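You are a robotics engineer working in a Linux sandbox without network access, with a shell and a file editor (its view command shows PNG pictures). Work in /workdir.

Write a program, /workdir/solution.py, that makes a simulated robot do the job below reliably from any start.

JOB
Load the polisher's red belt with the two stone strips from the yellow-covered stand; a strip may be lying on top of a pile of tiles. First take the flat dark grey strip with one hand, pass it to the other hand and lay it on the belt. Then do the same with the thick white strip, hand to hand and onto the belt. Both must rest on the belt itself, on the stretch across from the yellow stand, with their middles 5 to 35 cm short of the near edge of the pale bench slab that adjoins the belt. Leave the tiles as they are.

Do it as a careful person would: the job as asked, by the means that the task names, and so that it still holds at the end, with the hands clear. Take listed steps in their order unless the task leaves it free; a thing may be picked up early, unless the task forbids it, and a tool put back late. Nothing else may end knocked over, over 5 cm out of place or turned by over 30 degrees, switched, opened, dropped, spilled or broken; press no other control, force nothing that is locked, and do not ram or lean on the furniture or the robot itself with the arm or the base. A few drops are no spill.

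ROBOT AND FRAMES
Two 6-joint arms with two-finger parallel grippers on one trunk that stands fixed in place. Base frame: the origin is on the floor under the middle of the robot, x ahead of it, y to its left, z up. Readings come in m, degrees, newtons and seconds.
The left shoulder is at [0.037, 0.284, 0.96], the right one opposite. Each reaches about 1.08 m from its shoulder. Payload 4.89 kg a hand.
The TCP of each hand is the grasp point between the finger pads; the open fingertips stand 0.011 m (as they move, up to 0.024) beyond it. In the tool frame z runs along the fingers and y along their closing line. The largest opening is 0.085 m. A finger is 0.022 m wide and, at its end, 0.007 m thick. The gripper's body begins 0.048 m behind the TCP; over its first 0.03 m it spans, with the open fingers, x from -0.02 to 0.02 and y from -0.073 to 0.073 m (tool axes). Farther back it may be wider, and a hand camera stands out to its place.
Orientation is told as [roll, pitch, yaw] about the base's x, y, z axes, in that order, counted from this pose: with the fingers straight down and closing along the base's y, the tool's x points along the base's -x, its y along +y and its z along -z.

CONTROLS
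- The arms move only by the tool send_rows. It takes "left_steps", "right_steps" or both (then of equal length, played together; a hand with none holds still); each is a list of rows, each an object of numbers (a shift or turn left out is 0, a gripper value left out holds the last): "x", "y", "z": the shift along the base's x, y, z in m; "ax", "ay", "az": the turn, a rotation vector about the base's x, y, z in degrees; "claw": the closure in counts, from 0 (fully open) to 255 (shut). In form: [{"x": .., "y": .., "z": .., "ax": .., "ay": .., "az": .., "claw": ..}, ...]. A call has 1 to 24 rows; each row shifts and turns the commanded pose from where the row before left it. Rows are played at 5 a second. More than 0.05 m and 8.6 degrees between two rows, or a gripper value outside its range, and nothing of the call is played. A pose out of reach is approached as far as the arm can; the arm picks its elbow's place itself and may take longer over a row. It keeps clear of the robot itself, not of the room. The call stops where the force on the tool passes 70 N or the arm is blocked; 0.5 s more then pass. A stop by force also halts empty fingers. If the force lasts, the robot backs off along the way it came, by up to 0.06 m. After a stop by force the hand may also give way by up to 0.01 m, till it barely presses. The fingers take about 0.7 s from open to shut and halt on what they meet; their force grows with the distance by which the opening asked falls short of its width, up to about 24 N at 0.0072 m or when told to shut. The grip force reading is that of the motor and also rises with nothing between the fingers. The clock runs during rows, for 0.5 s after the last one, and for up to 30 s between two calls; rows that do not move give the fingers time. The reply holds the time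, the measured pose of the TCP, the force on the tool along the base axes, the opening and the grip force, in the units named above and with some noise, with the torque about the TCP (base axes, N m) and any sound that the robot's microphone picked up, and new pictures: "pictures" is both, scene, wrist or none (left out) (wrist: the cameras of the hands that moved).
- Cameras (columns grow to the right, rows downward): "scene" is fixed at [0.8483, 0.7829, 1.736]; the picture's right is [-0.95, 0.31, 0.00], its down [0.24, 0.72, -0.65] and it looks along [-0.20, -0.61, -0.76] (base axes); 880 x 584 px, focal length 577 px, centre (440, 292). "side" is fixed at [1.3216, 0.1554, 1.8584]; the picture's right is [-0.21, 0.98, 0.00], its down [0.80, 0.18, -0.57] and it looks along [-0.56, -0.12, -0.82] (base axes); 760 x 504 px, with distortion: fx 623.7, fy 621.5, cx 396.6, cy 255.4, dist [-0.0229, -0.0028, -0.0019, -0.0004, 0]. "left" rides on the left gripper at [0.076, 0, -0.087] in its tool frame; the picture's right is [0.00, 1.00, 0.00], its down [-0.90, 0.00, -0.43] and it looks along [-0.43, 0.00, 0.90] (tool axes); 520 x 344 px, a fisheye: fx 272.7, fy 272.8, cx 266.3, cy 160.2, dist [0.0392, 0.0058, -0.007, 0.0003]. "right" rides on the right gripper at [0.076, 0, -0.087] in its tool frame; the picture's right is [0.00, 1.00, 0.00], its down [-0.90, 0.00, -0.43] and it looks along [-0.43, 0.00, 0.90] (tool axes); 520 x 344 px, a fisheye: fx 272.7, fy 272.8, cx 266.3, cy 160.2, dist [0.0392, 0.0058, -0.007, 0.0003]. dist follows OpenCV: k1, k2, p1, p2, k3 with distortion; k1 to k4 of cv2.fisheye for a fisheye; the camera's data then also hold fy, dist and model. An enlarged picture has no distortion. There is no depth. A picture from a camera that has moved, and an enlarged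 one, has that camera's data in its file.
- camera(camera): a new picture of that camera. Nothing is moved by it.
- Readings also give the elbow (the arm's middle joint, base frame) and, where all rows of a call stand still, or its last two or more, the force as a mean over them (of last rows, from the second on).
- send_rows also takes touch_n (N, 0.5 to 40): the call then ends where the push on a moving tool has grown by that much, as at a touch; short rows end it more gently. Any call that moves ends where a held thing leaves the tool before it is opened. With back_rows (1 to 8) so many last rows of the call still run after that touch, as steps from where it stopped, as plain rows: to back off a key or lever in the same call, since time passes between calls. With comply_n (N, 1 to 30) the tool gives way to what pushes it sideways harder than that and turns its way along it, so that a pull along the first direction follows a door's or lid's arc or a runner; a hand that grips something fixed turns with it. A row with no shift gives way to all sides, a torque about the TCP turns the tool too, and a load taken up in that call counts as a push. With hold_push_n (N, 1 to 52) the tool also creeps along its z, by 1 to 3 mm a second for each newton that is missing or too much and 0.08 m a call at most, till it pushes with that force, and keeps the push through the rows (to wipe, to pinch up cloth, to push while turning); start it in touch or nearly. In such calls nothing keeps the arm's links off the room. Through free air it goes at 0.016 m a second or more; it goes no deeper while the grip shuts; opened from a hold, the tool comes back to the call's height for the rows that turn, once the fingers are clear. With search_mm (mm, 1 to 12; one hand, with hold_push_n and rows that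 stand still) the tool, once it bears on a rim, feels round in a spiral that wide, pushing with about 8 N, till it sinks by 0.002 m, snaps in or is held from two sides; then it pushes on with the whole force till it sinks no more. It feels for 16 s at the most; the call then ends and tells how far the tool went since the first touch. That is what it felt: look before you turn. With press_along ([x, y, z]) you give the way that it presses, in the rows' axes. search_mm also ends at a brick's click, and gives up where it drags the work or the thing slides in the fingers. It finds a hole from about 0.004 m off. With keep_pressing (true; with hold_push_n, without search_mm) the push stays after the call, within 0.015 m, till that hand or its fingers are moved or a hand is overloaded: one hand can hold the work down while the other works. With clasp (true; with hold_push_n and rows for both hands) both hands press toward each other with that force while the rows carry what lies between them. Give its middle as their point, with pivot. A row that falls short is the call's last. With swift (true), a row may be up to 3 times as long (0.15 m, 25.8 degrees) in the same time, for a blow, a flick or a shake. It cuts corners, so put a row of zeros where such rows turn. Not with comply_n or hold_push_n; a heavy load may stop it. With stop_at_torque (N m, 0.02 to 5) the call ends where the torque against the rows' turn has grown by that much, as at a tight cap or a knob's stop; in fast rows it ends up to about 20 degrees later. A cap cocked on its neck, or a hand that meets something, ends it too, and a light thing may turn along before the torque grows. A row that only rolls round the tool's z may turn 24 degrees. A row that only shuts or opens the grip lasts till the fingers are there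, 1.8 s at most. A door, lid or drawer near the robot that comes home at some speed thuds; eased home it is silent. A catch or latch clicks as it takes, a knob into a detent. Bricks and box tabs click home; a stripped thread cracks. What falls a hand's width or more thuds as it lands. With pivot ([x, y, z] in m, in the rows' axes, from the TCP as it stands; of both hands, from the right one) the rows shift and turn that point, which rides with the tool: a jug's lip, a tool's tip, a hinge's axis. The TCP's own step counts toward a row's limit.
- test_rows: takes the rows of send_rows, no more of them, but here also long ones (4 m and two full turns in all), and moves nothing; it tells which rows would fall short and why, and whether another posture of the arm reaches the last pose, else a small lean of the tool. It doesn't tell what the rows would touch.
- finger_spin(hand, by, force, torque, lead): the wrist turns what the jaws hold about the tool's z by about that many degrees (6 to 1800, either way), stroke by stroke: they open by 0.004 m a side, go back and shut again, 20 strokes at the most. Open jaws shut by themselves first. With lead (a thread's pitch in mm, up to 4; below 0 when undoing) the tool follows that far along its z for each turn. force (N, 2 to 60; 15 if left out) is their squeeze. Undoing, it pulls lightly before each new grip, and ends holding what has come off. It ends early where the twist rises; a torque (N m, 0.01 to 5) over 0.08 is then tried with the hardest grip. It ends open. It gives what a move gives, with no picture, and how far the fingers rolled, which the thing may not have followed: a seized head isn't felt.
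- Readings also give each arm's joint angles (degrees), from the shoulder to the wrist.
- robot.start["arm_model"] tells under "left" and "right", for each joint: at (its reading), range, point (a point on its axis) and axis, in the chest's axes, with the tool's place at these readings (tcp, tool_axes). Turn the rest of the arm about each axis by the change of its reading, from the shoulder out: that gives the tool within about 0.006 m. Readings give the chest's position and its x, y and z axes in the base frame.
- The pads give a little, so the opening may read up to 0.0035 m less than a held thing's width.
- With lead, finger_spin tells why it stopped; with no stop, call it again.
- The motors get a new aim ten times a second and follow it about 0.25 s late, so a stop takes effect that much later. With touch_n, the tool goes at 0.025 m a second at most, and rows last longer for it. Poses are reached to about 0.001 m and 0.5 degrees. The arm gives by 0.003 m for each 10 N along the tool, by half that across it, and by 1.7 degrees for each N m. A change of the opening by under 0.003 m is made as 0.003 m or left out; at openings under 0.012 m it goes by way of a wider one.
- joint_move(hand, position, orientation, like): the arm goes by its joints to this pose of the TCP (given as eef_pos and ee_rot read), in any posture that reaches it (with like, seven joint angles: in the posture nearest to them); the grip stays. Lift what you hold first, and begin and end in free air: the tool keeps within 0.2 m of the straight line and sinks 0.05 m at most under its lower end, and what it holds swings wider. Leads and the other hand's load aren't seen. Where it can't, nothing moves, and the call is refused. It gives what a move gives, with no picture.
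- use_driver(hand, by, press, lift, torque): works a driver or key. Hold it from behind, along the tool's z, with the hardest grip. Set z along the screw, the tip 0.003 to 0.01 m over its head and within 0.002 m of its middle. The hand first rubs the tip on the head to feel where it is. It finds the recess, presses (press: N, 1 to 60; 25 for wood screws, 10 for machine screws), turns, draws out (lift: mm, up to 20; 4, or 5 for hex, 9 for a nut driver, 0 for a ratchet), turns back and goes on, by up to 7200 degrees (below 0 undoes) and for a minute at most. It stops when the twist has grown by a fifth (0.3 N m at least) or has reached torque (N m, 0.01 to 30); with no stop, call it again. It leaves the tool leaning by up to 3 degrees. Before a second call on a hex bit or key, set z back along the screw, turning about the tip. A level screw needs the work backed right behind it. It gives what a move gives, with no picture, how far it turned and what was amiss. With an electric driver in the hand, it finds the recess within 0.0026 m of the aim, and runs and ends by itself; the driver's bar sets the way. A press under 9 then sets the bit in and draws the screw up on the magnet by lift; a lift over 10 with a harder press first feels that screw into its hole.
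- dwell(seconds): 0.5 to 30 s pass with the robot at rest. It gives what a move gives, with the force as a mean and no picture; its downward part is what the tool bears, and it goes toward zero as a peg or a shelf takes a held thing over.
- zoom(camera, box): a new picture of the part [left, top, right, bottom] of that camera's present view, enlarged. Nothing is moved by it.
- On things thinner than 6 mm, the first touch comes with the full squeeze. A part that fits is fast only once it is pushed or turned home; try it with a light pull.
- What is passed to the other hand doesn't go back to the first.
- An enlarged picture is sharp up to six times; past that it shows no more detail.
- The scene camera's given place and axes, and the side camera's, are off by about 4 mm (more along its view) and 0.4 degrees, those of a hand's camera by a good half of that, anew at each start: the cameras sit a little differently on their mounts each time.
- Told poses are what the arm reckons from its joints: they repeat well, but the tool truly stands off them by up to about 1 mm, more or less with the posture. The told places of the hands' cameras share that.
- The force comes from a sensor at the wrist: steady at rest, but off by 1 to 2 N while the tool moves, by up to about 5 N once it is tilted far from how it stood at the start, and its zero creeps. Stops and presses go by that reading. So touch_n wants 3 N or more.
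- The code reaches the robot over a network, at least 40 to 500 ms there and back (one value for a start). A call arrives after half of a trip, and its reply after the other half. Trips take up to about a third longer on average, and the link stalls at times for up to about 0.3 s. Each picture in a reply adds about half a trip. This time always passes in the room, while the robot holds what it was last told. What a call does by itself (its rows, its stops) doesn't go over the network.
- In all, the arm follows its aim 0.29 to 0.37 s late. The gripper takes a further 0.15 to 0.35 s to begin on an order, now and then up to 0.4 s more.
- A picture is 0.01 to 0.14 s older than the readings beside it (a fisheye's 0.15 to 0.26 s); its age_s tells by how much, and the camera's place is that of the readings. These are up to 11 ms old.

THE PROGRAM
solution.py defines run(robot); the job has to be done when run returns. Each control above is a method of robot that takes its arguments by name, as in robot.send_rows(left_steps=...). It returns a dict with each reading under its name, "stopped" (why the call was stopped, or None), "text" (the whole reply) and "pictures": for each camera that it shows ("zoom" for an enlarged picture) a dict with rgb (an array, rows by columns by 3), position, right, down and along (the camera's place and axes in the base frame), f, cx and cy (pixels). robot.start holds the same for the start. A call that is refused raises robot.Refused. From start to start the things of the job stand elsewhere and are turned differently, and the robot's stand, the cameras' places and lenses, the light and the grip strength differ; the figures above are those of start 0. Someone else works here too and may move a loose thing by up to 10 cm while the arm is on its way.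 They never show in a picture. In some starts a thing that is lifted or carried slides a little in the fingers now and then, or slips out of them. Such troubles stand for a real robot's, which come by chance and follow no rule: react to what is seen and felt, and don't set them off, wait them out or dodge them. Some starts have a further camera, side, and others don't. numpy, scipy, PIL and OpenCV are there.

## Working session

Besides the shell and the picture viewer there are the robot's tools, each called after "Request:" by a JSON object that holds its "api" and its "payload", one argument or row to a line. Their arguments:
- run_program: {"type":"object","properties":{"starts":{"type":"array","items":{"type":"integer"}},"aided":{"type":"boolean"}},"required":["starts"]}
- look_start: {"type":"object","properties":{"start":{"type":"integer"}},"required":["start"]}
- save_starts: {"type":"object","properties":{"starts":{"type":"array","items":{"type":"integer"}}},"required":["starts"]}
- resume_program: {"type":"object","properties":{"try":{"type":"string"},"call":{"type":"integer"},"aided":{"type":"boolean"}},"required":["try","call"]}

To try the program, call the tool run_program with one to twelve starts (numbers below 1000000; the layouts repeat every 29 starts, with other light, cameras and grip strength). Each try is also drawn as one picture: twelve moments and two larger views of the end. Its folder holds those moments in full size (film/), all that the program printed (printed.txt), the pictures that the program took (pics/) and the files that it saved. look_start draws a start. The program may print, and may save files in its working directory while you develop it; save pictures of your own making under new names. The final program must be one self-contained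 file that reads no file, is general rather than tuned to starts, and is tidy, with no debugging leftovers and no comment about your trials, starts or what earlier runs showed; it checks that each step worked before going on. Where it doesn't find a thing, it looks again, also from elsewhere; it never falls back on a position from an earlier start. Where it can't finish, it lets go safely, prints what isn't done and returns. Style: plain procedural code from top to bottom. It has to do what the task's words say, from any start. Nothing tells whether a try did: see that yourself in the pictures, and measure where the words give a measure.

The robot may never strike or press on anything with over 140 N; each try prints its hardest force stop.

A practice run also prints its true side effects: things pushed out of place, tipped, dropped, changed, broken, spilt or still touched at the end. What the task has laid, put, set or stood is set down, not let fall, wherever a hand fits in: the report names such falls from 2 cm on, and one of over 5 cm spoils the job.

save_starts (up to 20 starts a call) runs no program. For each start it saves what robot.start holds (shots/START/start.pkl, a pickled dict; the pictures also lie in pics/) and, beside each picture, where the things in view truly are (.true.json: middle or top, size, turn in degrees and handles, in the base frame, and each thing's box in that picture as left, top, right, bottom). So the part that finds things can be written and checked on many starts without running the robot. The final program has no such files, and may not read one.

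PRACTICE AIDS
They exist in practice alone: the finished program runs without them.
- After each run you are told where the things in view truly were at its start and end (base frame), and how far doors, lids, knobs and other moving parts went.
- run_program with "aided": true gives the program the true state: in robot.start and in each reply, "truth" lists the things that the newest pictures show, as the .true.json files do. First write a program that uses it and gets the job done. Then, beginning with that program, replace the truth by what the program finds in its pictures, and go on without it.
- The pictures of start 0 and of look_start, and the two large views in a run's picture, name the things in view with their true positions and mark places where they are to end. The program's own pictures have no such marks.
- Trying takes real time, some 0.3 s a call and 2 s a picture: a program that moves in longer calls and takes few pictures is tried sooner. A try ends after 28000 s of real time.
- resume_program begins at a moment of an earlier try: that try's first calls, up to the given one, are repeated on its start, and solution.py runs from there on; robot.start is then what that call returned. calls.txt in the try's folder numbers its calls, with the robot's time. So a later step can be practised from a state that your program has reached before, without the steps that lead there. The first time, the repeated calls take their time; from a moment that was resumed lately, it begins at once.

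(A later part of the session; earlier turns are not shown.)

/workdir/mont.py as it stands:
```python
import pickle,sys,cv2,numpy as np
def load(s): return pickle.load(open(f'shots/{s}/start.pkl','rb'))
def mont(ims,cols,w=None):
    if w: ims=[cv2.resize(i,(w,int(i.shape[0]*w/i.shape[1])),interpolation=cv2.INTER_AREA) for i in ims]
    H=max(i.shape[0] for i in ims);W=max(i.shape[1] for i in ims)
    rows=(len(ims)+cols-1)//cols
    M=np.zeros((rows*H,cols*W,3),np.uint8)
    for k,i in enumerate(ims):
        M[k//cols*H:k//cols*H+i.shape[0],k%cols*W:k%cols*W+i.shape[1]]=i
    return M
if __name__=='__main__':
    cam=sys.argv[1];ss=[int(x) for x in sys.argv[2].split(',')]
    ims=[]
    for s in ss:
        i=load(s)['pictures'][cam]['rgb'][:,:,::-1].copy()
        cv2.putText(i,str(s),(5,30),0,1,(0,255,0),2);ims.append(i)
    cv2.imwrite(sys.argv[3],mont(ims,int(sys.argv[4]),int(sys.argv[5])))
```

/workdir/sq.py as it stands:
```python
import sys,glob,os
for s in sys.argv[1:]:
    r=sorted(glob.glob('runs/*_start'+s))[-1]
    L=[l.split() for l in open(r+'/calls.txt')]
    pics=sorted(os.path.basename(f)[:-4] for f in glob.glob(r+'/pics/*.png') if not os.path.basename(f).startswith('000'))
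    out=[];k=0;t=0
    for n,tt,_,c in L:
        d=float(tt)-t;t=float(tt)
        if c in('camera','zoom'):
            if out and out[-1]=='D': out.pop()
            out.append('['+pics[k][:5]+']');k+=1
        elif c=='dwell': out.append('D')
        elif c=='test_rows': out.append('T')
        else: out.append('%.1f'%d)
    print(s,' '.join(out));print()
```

View /tmp/m.png

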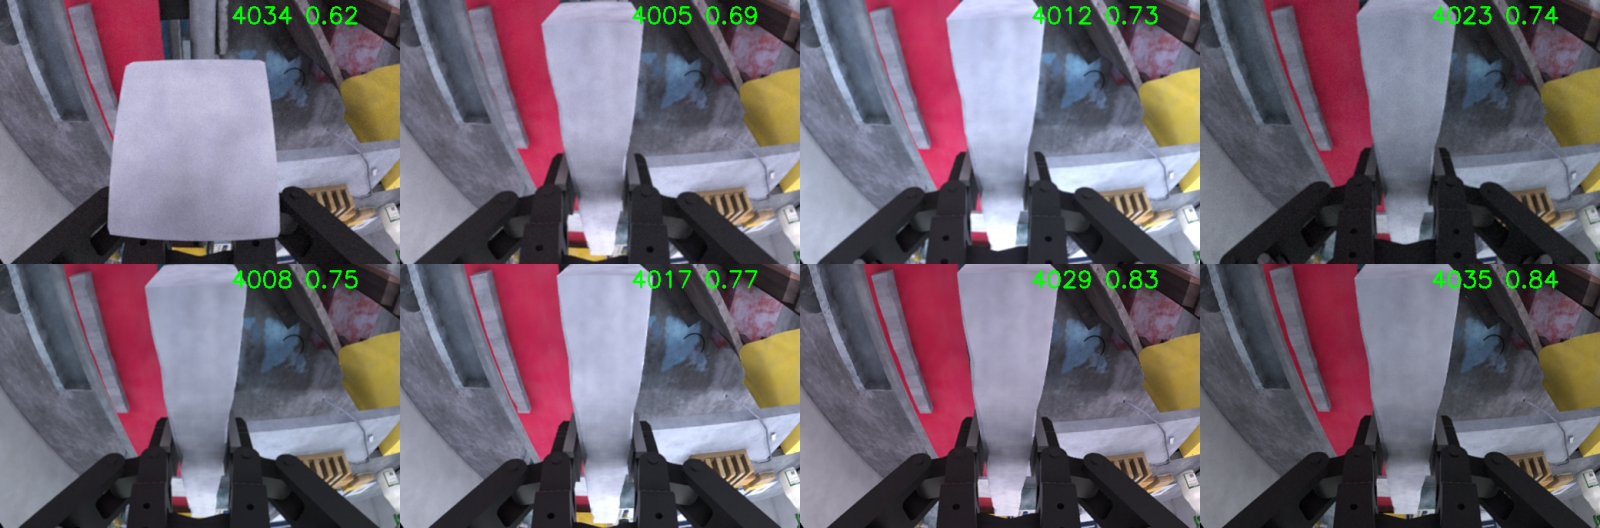

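Request:
{"api": "run_program", "payload": {
  "starts": [4037,4038,4039,4040,4041,4042,4043,4044,4045,4046,4047,4048]
}}

```text
start 4037: the program ran to its end; ended at 331 s after 157 calls; force stops 0; side effects: none; picture: runs/042_start4037/film.png
truly, at the start (base frame, m): broken stone strip middle [0.688, 0.448, 0.806], turned 87.0 degrees; start of the belt top [0.8, -0.406, 0.83], turned -90.0 degrees; stone strip middle [0.869, 0.415, 0.984], turned 0.0 degrees; raw tile middle [0.868, 0.422, 0.964], turned -85.0 degrees; raw tile middle [0.877, 0.42, 0.954], turned -87.0 degrees; raw tile middle [0.873, 0.422, 0.944], turned -88.0 degrees; raw tile middle [0.871, 0.424, 0.934], turned -87.0 degrees; raw tile middle [0.868, 0.424, 0.924], turned -88.0 degrees
truly, at the end (base frame, m): broken stone strip middle [0.826, -0.44, 0.836], turned -180.0 degrees; start of the belt top [0.8, -0.406, 0.83], turned -90.0 degrees; stone strip middle [0.824, -0.389, 0.845], turned -180.0 degrees
truly, parts that move: far guide roller turns from 0 (shut) to 360 (open) degrees: 0 at the start, 0 to 0 on the way, 0 at the end; near guide roller turns from 0 (shut) to 360 (open) degrees: 0 at the start, 0 to 0 on the way, 0 at the end
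Both strips lie on the belt.

start 4038: the program ran to its end; ended at 285 s after 137 calls; force stops 0; side effects: none; picture: runs/042_start4038/film.png
truly, at the start (base frame, m): broken stone strip middle [0.68, 0.344, 0.806], turned -83.0 degrees; start of the belt top [0.8, -0.456, 0.83], turned -90.0 degrees; stone strip middle [0.869, 0.365, 0.984], turned 0.0 degrees; raw tile middle [0.868, 0.371, 0.964], turned -85.0 degrees
truly, at the end (base frame, m): broken stone strip middle [0.82, -0.492, 0.836], turned 0.0 degrees; start of the belt top [0.8, -0.456, 0.83], turned -90.0 degrees; stone strip middle [0.819, -0.443, 0.845], turned 180.0 degrees
truly, parts that move: far guide roller turns from 0 (shut) to 360 (open) degrees: 0 at the start, 0 to 0 on the way, 0 at the end; near guide roller turns from 0 (shut) to 360 (open) degrees: 0 at the start, 0 to 0 on the way, 0 at the end
Both strips lie on the belt.

start 4039: the program ran to its end; ended at 239 s after 130 calls; force stops 0; side effects: none; picture: runs/042_start4039/film.png
truly, at the start (base frame, m): broken stone strip middle [0.686, 0.373, 0.806], turned -108.0 degrees; start of the belt top [0.8, -0.456, 0.83], turned -90.0 degrees; stone strip middle [0.869, 0.365, 0.984], turned 0.0 degrees; raw tile middle [0.868, 0.371, 0.964], turned -85.0 degrees; raw tile middle [0.877, 0.37, 0.954], turned -87.0 degrees; raw tile middle [0.873, 0.372, 0.944], turned -88.0 degrees; raw tile middle [0.871, 0.373, 0.934], turned -87.0 degrees; raw tile middle [0.868, 0.373, 0.924], turned -88.0 degrees
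truly, at the end (base frame, m): broken stone strip middle [0.789, -0.492, 0.836], turned 0.0 degrees; start of the belt top [0.8, -0.456, 0.83], turned -90.0 degrees; stone strip middle [0.789, -0.442, 0.845], turned 180.0 degrees
truly, parts that move: far guide roller turns from 0 (shut) to 360 (open) degrees: 0 at the start, 0 to 0 on the way, 0 at the end; near guide roller turns from 0 (shut) to 360 (open) degrees: 0 at the start, 0 to 0 on the way, 0 at the end; tail drum turns from 0 (shut) to 360 (open) degrees: 0 at the start, 0 to 0 on the way, 0 at the end
Both strips lie on the belt.

start 4040: the program ran to its end; ended at 244 s after 140 calls; force stops 0; side effects: none; picture: runs/042_start4040/film.png
truly, at the start (base frame, m): broken stone strip middle [0.755, 0.356, 0.806], turned -84.0 degrees; start of the belt top [0.85, -0.456, 0.83], turned -90.0 degrees; stone strip middle [0.919, 0.365, 0.984], turned 0.0 degrees
truly, at the end (base frame, m): broken stone strip middle [0.866, -0.489, 0.836], turned 0.0 degrees; start of the belt top [0.85, -0.456, 0.83], turned -90.0 degrees; stone strip middle [0.873, -0.439, 0.845], turned 180.0 degrees
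truly, parts that move: far guide roller turns from 0 (shut) to 360 (open) degrees: 0 at the start, 0 to 0 on the way, 0 at the end; near guide roller turns from 0 (shut) to 360 (open) degrees: 0 at the start, 0 to 0 on the way, 0 at the end
Both strips lie on the belt.

start 4041: the program ran to its end; ended at 265 s after 134 calls; force stops 0; side effects: none; picture: runs/042_start4041/film.png
truly, at the start (base frame, m): broken stone strip middle [0.712, 0.431, 0.806], turned 91.0 degrees; start of the belt top [0.85, -0.406, 0.83], turned -90.0 degrees; stone strip middle [0.919, 0.415, 0.984], turned 0.0 degrees; raw tile middle [0.918, 0.421, 0.964], turned -85.0 degrees
truly, at the end (base frame, m): broken stone strip middle [0.875, -0.442, 0.836], turned 0.0 degrees; start of the belt top [0.85, -0.406, 0.83], turned -90.0 degrees; stone strip middle [0.876, -0.392, 0.845], turned 180.0 degrees
truly, parts that move: far guide roller turns from 0 (shut) to 360 (open) degrees: 0 at the start, 0 to 0 on the way, 0 at the end; near guide roller turns from 0 (shut) to 360 (open) degrees: 0 at the start, 0 to 0 on the way, 0 at the end
Both strips lie on the belt.

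start 4042: the program ran to its end; ended at 274 s after 131 calls; force stops 0; side effects: none; picture: runs/042_start4042/film.png
truly, at the start (base frame, m): broken stone strip middle [0.683, 0.416, 0.806], turned -100.0 degrees; start of the belt top [0.8, -0.406, 0.83], turned -90.0 degrees; stone strip middle [0.869, 0.415, 0.984], turned 0.0 degrees; raw tile middle [0.868, 0.421, 0.964], turned -85.0 degrees; raw tile middle [0.877, 0.42, 0.954], turned -87.0 degrees; raw tile middle [0.873, 0.422, 0.944], turned -88.0 degrees; raw tile middle [0.871, 0.423, 0.934], turned -87.0 degrees; raw tile middle [0.868, 0.423, 0.924], turned -88.0 degrees; raw tile middle [0.877, 0.421, 0.914], turned -88.0 degrees; raw tile middle [0.874, 0.419, 0.904], turned -88.0 degrees; raw tile middle [0.869, 0.419, 0.894], turned -89.0 degrees; raw tile middle [0.868, 0.418, 0.884], turned -87.0 degrees; raw tile middle [0.877, 0.419, 0.874], turned -86.0 degrees; raw tile middle [0.873, 0.42, 0.864], turned -85.0 degrees; raw tile middle [0.871, 0.42, 0.854], turned -86.0 degrees; raw tile middle [0.867, 0.419, 0.845], turned -86.0 degrees
truly, at the end (base frame, m): broken stone strip middle [0.829, -0.443, 0.836], turned -1.0 degrees; start of the belt top [0.8, -0.406, 0.83], turned -90.0 degrees; stone strip middle [0.828, -0.393, 0.845], turned 180.0 degrees
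truly, parts that move: far guide roller turns from 0 (shut) to 360 (open) degrees: 0 at the start, 0 to 0 on the way, 0 at the end; near guide roller turns from 0 (shut) to 360 (open) degrees: 0 at the start, 0 to 0 on the way, 0 at the end
Both strips lie on the belt.

start 4043: the program ran to its end; ended at 275 s after 131 calls; force stops 0; side effects: none; picture: runs/042_start4043/film.png
truly, at the start (base frame, m): broken stone strip middle [0.675, 0.392, 0.806], turned -98.0 degrees; start of the belt top [0.8, -0.406, 0.83], turned -90.0 degrees; stone strip middle [0.869, 0.415, 0.984], turned 0.0 degrees
truly, at the end (base frame, m): broken stone strip middle [0.821, -0.443, 0.836], turned 0.0 degrees; start of the belt top [0.8, -0.406, 0.83], turned -90.0 degrees; stone strip middle [0.823, -0.392, 0.845], turned -180.0 degrees
truly, parts that move: far guide roller turns from 0 (shut) to 360 (open) degrees: 0 at the start, 0 to 0 on the way, 0 at the end; near guide roller turns from 0 (shut) to 360 (open) degrees: 0 at the start, 0 to 0 on the way, 0 at the end
Both strips lie on the belt.

start 4044: the program ran to its end; ended at 292 s after 131 calls; force stops 0; side effects: none; picture: runs/042_start4044/film.png
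truly, at the start (base frame, m): broken stone strip middle [0.711, 0.472, 0.806], turned -93.0 degrees; start of the belt top [0.8, -0.406, 0.83], turned -90.0 degrees; stone strip middle [0.869, 0.415, 0.984], turned 0.0 degrees; raw tile middle [0.868, 0.421, 0.964], turned -85.0 degrees; raw tile middle [0.877, 0.42, 0.954], turned -87.0 degrees; raw tile middle [0.873, 0.422, 0.944], turned -88.0 degrees; raw tile middle [0.871, 0.423, 0.934], turned -87.0 degrees; raw tile middle [0.868, 0.423, 0.924], turned -88.0 degrees; raw tile middle [0.877, 0.421, 0.914], turned -88.0 degrees; raw tile middle [0.874, 0.419, 0.904], turned -88.0 degrees; raw tile middle [0.869, 0.419, 0.894], turned -89.0 degrees; raw tile middle [0.868, 0.418, 0.884], turned -87.0 degrees; raw tile middle [0.877, 0.419, 0.874], turned -86.0 degrees; raw tile middle [0.873, 0.42, 0.864], turned -85.0 degrees; raw tile middle [0.871, 0.42, 0.854], turned -86.0 degrees
truly, at the end (base frame, m): broken stone strip middle [0.82, -0.437, 0.836], turned 0.0 degrees; start of the belt top [0.8, -0.406, 0.83], turned -90.0 degrees; stone strip middle [0.822, -0.387, 0.845], turned -180.0 degrees
truly, parts that move: far guide roller turns from 0 (shut) to 360 (open) degrees: 0 at the start, 0 to 0 on the way, 0 at the end; near guide roller turns from 0 (shut) to 360 (open) degrees: 0 at the start, 0 to 0 on the way, 0 at the end
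Both strips lie on the belt.

start 4045: the program ran to its end; ended at 249 s after 130 calls; force stops 0; side effects: none; picture: runs/042_start4045/film.png
truly, at the start (base frame, m): broken stone strip middle [0.684, 0.391, 0.806], turned 75.0 degrees; start of the belt top [0.8, -0.406, 0.83], turned -90.0 degrees; stone strip middle [0.869, 0.415, 0.984], turned 0.0 degrees; raw tile middle [0.868, 0.421, 0.964], turned -85.0 degrees; raw tile middle [0.877, 0.42, 0.954], turned -87.0 degrees; raw tile middle [0.873, 0.422, 0.944], turned -88.0 degrees; raw tile middle [0.871, 0.423, 0.934], turned -87.0 degrees; raw tile middle [0.868, 0.423, 0.924], turned -88.0 degrees; raw tile middle [0.877, 0.421, 0.914], turned -88.0 degrees; raw tile middle [0.874, 0.419, 0.904], turned -88.0 degrees; raw tile middle [0.869, 0.419, 0.894], turned -89.0 degrees; raw tile middle [0.868, 0.418, 0.884], turned -87.0 degrees; raw tile middle [0.877, 0.419, 0.874], turned -86.0 degrees; raw tile middle [0.873, 0.42, 0.864], turned -85.0 degrees; raw tile middle [0.871, 0.42, 0.854], turned -86.0 degrees; raw tile middle [0.867, 0.419, 0.845], turned -86.0 degrees
truly, at the end (base frame, m): broken stone strip middle [0.83, -0.443, 0.836], turned 180.0 degrees; start of the belt top [0.8, -0.406, 0.83], turned -90.0 degrees; stone strip middle [0.831, -0.394, 0.845], turned 179.0 degrees
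truly, parts that move: far guide roller turns from 0 (shut) to 360 (open) degrees: 0 at the start, 0 to 0 on the way, 0 at the end; near guide roller turns from 0 (shut) to 360 (open) degrees: 0 at the start, 0 to 0 on the way, 0 at the end
Both strips lie on the belt.

start 4046: the program ran to its end; ended at 237 s after 131 calls; force stops 0; side effects: none; picture: runs/042_start4046/film.png
truly, at the start (base frame, m): broken stone strip middle [0.739, 0.333, 0.806], turned -86.0 degrees; start of the belt top [0.85, -0.456, 0.83], turned -90.0 degrees; stone strip middle [0.919, 0.365, 0.984], turned 0.0 degrees
truly, at the end (base frame, m): broken stone strip middle [0.873, -0.489, 0.836], turned 0.0 degrees; start of the belt top [0.85, -0.456, 0.83], turned -90.0 degrees; stone strip middle [0.871, -0.439, 0.845], turned -180.0 degrees
truly, parts that move: far guide roller turns from 0 (shut) to 360 (open) degrees: 0 at the start, 0 to 0 on the way, 0 at the end; near guide roller turns from 0 (shut) to 360 (open) degrees: 0 at the start, 0 to 0 on the way, 0 at the end
Both strips lie on the belt.

start 4047: the program ran to its end; ended at 305 s after 162 calls; force stops 0; side effects: none; picture: runs/042_start4047/film.png
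truly, at the start (base frame, m): broken stone strip middle [0.192, 0.713, 0.806], turned -37.0 degrees; start of the belt top [0.853, 0.208, 0.83], turned -45.0 degrees; stone strip middle [0.321, 0.837, 0.984], turned 45.0 degrees; raw tile middle [0.316, 0.841, 0.964], turned -40.0 degrees; raw tile middle [0.323, 0.846, 0.954], turned -42.0 degrees; raw tile middle [0.319, 0.845, 0.944], turned -43.0 degrees; raw tile middle [0.316, 0.844, 0.934], turned -42.0 degrees; raw tile middle [0.314, 0.842, 0.924], turned -43.0 degrees; raw tile middle [0.322, 0.848, 0.914], turned -43.0 degrees; raw tile middle [0.322, 0.844, 0.904], turned -42.0 degrees; raw tile middle [0.319, 0.84, 0.894], turned -44.0 degrees; raw tile middle [0.318, 0.839, 0.884], turned -42.0 degrees; raw tile middle [0.324, 0.846, 0.874], turned -41.0 degrees; raw tile middle [0.32, 0.844, 0.864], turned -40.0 degrees; raw tile middle [0.318, 0.843, 0.854], turned -41.0 degrees; raw tile middle [0.316, 0.839, 0.845], turned -41.0 degrees
truly, at the end (base frame, m): broken stone strip middle [0.853, 0.161, 0.836], turned 45.0 degrees; start of the belt top [0.853, 0.208, 0.83], turned -45.0 degrees; stone strip middle [0.82, 0.199, 0.845], turned -135.0 degrees
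truly, parts that move: far guide roller turns from 0 (shut) to 360 (open) degrees: 0 at the start, 0 to 0 on the way, 0 at the end; near guide roller turns from 0 (shut) to 360 (open) degrees: 0 at the start, 0 to 0 on the way, 0 at the end; tail drum turns from 0 (shut) to 360 (open) degrees: 0 at the start, 0 to 0 on the way, 0 at the end
Both strips lie on the belt.

start 4048: the program ran to its end; ended at 358 s after 161 calls; force stops 0; side effects: none; picture: runs/042_start4048/film.png
truly, at the start (base frame, m): broken stone strip middle [0.732, 0.47, 0.806], turned -84.0 degrees; start of the belt top [0.85, -0.356, 0.83], turned -90.0 degrees; stone strip middle [0.919, 0.465, 0.984], turned 0.0 degrees
truly, at the end (base frame, m): broken stone strip middle [0.873, -0.39, 0.836], turned 0.0 degrees; start of the belt top [0.85, -0.356, 0.83], turned -90.0 degrees; stone strip middle [0.877, -0.34, 0.845], turned -180.0 degrees
truly, parts that move: far guide roller turns from 0 (shut) to 360 (open) degrees: 0 at the start, 0 to 0 on the way, 0 at the end; near guide roller turns from 0 (shut) to 360 (open) degrees: 0 at the start, 0 to 0 on the way, 0 at the end
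Both strips lie on the belt.
```

```bash
cd /workdir && python3 sq.py 4037 4047 4048 | cut -c1-420; for s in $(seq 4025 4048); do echo -n "$s:$(python3 sq.py $s | grep -o ' D ' | wc -l) "; done; echo; python3 -c "
import cv2,glob
from mont import mont
ims=[]
for s in (4037,4047,4048):
    fs=sorted(glob.glob(f'runs/042_start{s}/pics/*_left.png'))
    for k in (2,6,7,11):
        i=cv2.imread(fs[k]);cv2.putText(i,f'{s} {fs[k][-12:-9]}',(5,30),0,1,(0,255,0),2);ims.append(i)
cv2.imwrite('/tmp/m.png',mont(ims,4,360))
"; cmp solution.py v/final_v6.py && cmp solution.py runs/042_start4048/solution.py && echo same; grep -n '#' solution.py | cut -c1-140
```

```text
4037 2.4 [003_l] 2.9 [007_r] 1.9 [010_r] 1.9 [014_r] T T 2.0 1.7 [021_l] 2.1 [025_l] 2.0 [028_l] 1.9 [032_l] T 3.6 2.5 10.3 1.8 2.2 [044_l] 1.3 4.7 1.5 1.4 3.6 2.6 3.5 [056_l] 3.1 [060_l] 3.0 [063_l] 1.9 [067_l] T 4.5 2.5 10.4 1.8 1.2 [078_l] 1.3 5.4 1.1 2.7 1.6 1.2 3.5 2.6 1.9 [091_r] 5.9 1.3 [096_r] 2.6 2.6 3.8 2.6 2.6 1.9 3.8 4.4 1.6 4.3 2.4 1.5 1.8 1.8 2.8 1.3 [118_r] 1.9 [121_r] 3.2 2.1 [126_l] 2.1 [129_l] 2.0 [

4047 2.5 [003_l] 2.5 [007_r] 2.2 [010_r] 1.6 [014_r] T T T T T T 1.8 1.7 [025_l] 1.9 [028_l] 1.7 [032_l] 1.6 [035_l] T 3.7 2.3 10.3 1.0 1.9 [046_l] 1.1 5.0 1.3 1.1 3.3 2.3 3.7 [058_l] 1.9 [062_l] 1.6 [065_l] 1.6 [069_l] T 4.2 2.3 10.1 1.4 0.9 [080_l] 1.0 5.2 0.9 2.4 1.5 0.9 3.3 3.8 2.6 [094_r] 5.6 2.7 [099_r] 2.5 2.5 3.5 2.3 2.3 1.5 3.6 3.3 1.3 3.9 2.3 1.1 1.5 1.3 2.5 1.2 [120_r] 1.6 [124_r] 3.0 3.1 [128_l] 1.8 [132_

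4048 3.3 [003_l] 2.8 [007_r] 1.9 [011_r] 2.1 [015_r] T T 2.0 2.1 [022_l] 2.3 [026_l] 2.3 [029_l] 2.1 [033_l] T 3.9 2.6 10.4 2.2 1.2 [044_l] 1.5 5.5 1.3 2.6 1.6 1.3 2.0 D 2.6 3.0 3.9 [063_l] 2.3 [066_l] 2.0 [070_l] 2.1 [073_l] T 3.8 2.6 10.6 2.2 2.3 [085_l] 1.4 5.3 1.3 2.4 1.6 1.5 3.8 2.7 2.1 [099_r] 6.1 1.6 [104_r] 3.0 2.6 4.0 2.5 2.4 1.9 3.8 4.7 1.7 4.4 2.4 1.4 1.8 1.9 2.8 1.4 [126_r] 2.0 [129_r] 3.2 2.6 [134_l] 2.4

4025:0 4026:1 4027:2 4028:0 4029:0 4030:0 4031:3 4032:0 4033:0 4034:0 4035:0 4036:0 4037:0 4038:0 4039:0 4040:0 4041:0 4042:0 4043:0 4044:0 4045:0 4046:0 4047:0 4048:1 
same
14:# Size is length, width and thickness as the strip lies. Each stands out, darker or brighter, in one colour channel.
15:# The lane is its distance from the belt's centre line, counted toward the stand.
25:LEAN = 18.0            # leaning apart, both hands fit on one strip
26:TAKER_OFFSET = 0.03    # the second hand grips this far from the strip's middle
27:TAKER_DEPTH = 0.003    # and its fingertips reach this far under the strip
28:PASS_AHEAD = 0.52      # the strips change hands this far in front of the robot
29:WAIT_BACK = 0.33       # while its lane isn't free, the white strip waits this far back on the belt
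31:latest = {}            # the robot's newest readings
32:told_to_shut = {}      # for each hand, whether its last order was to grip
39:# ---------------------------------------------------------------- geometry
118:# ---------------------------------------------------------------- pictures
194:# ---------------------------------------------------------------- finding a strip
326:    # A strip can only sink and droop in the fingers.
335:# ---------------------------------------------------------------- finding the belt, the slab and the stand
412:# ---------------------------------------------------------------- moving and looking
459:            # The emptied fingers shut, which tells the caller of the loss.
520:# ---------------------------------------------------------------- planning
622:# ---------------------------------------------------------------- the steps
```

View /tmp/m.png

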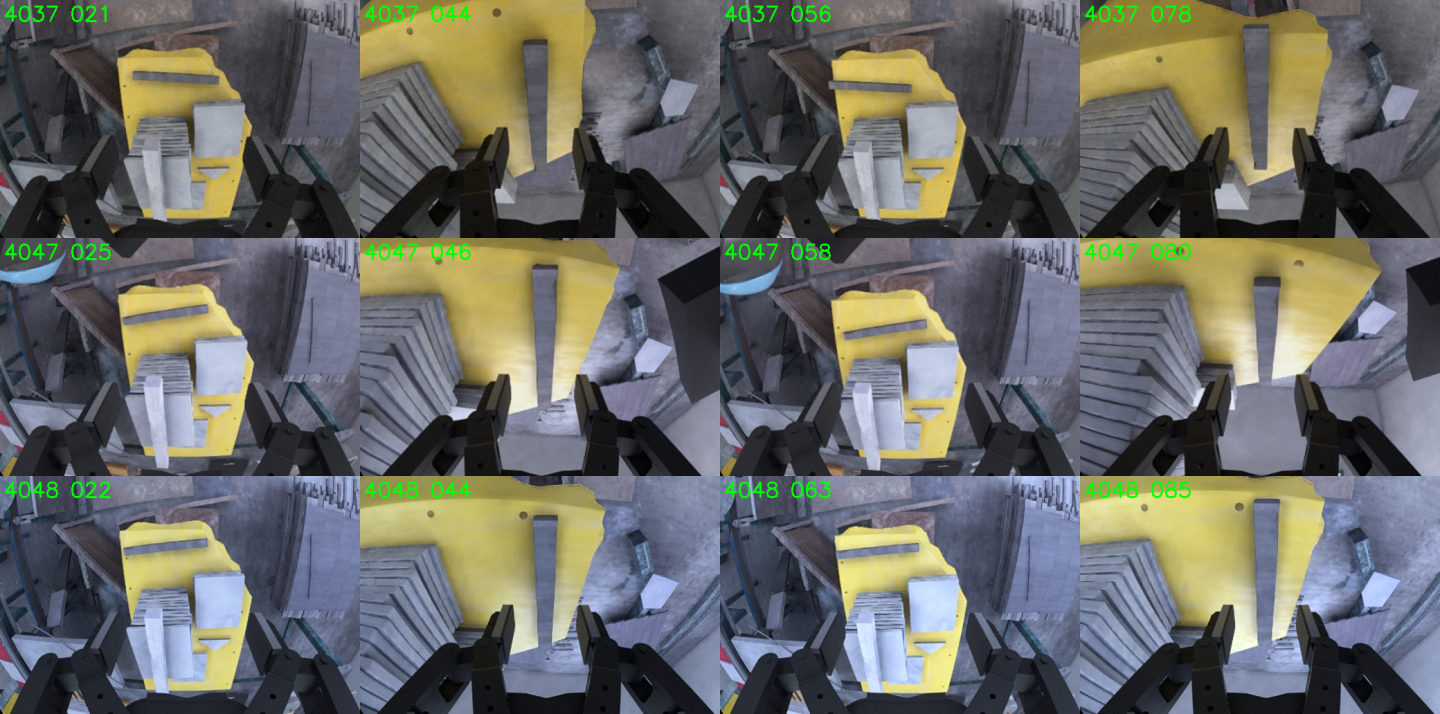

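View /workdir/runs/042_start4039/film.png

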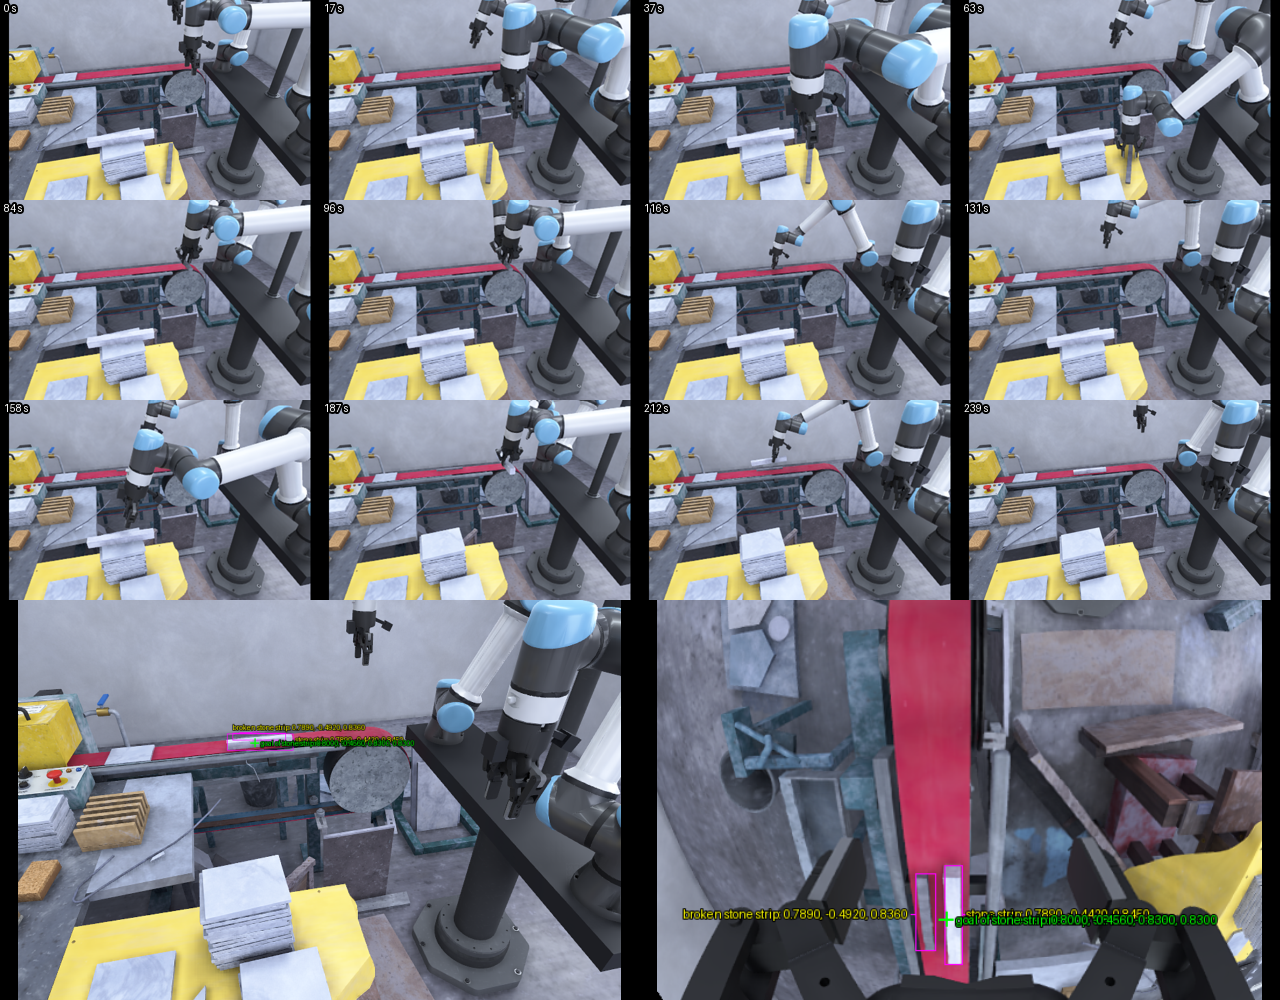

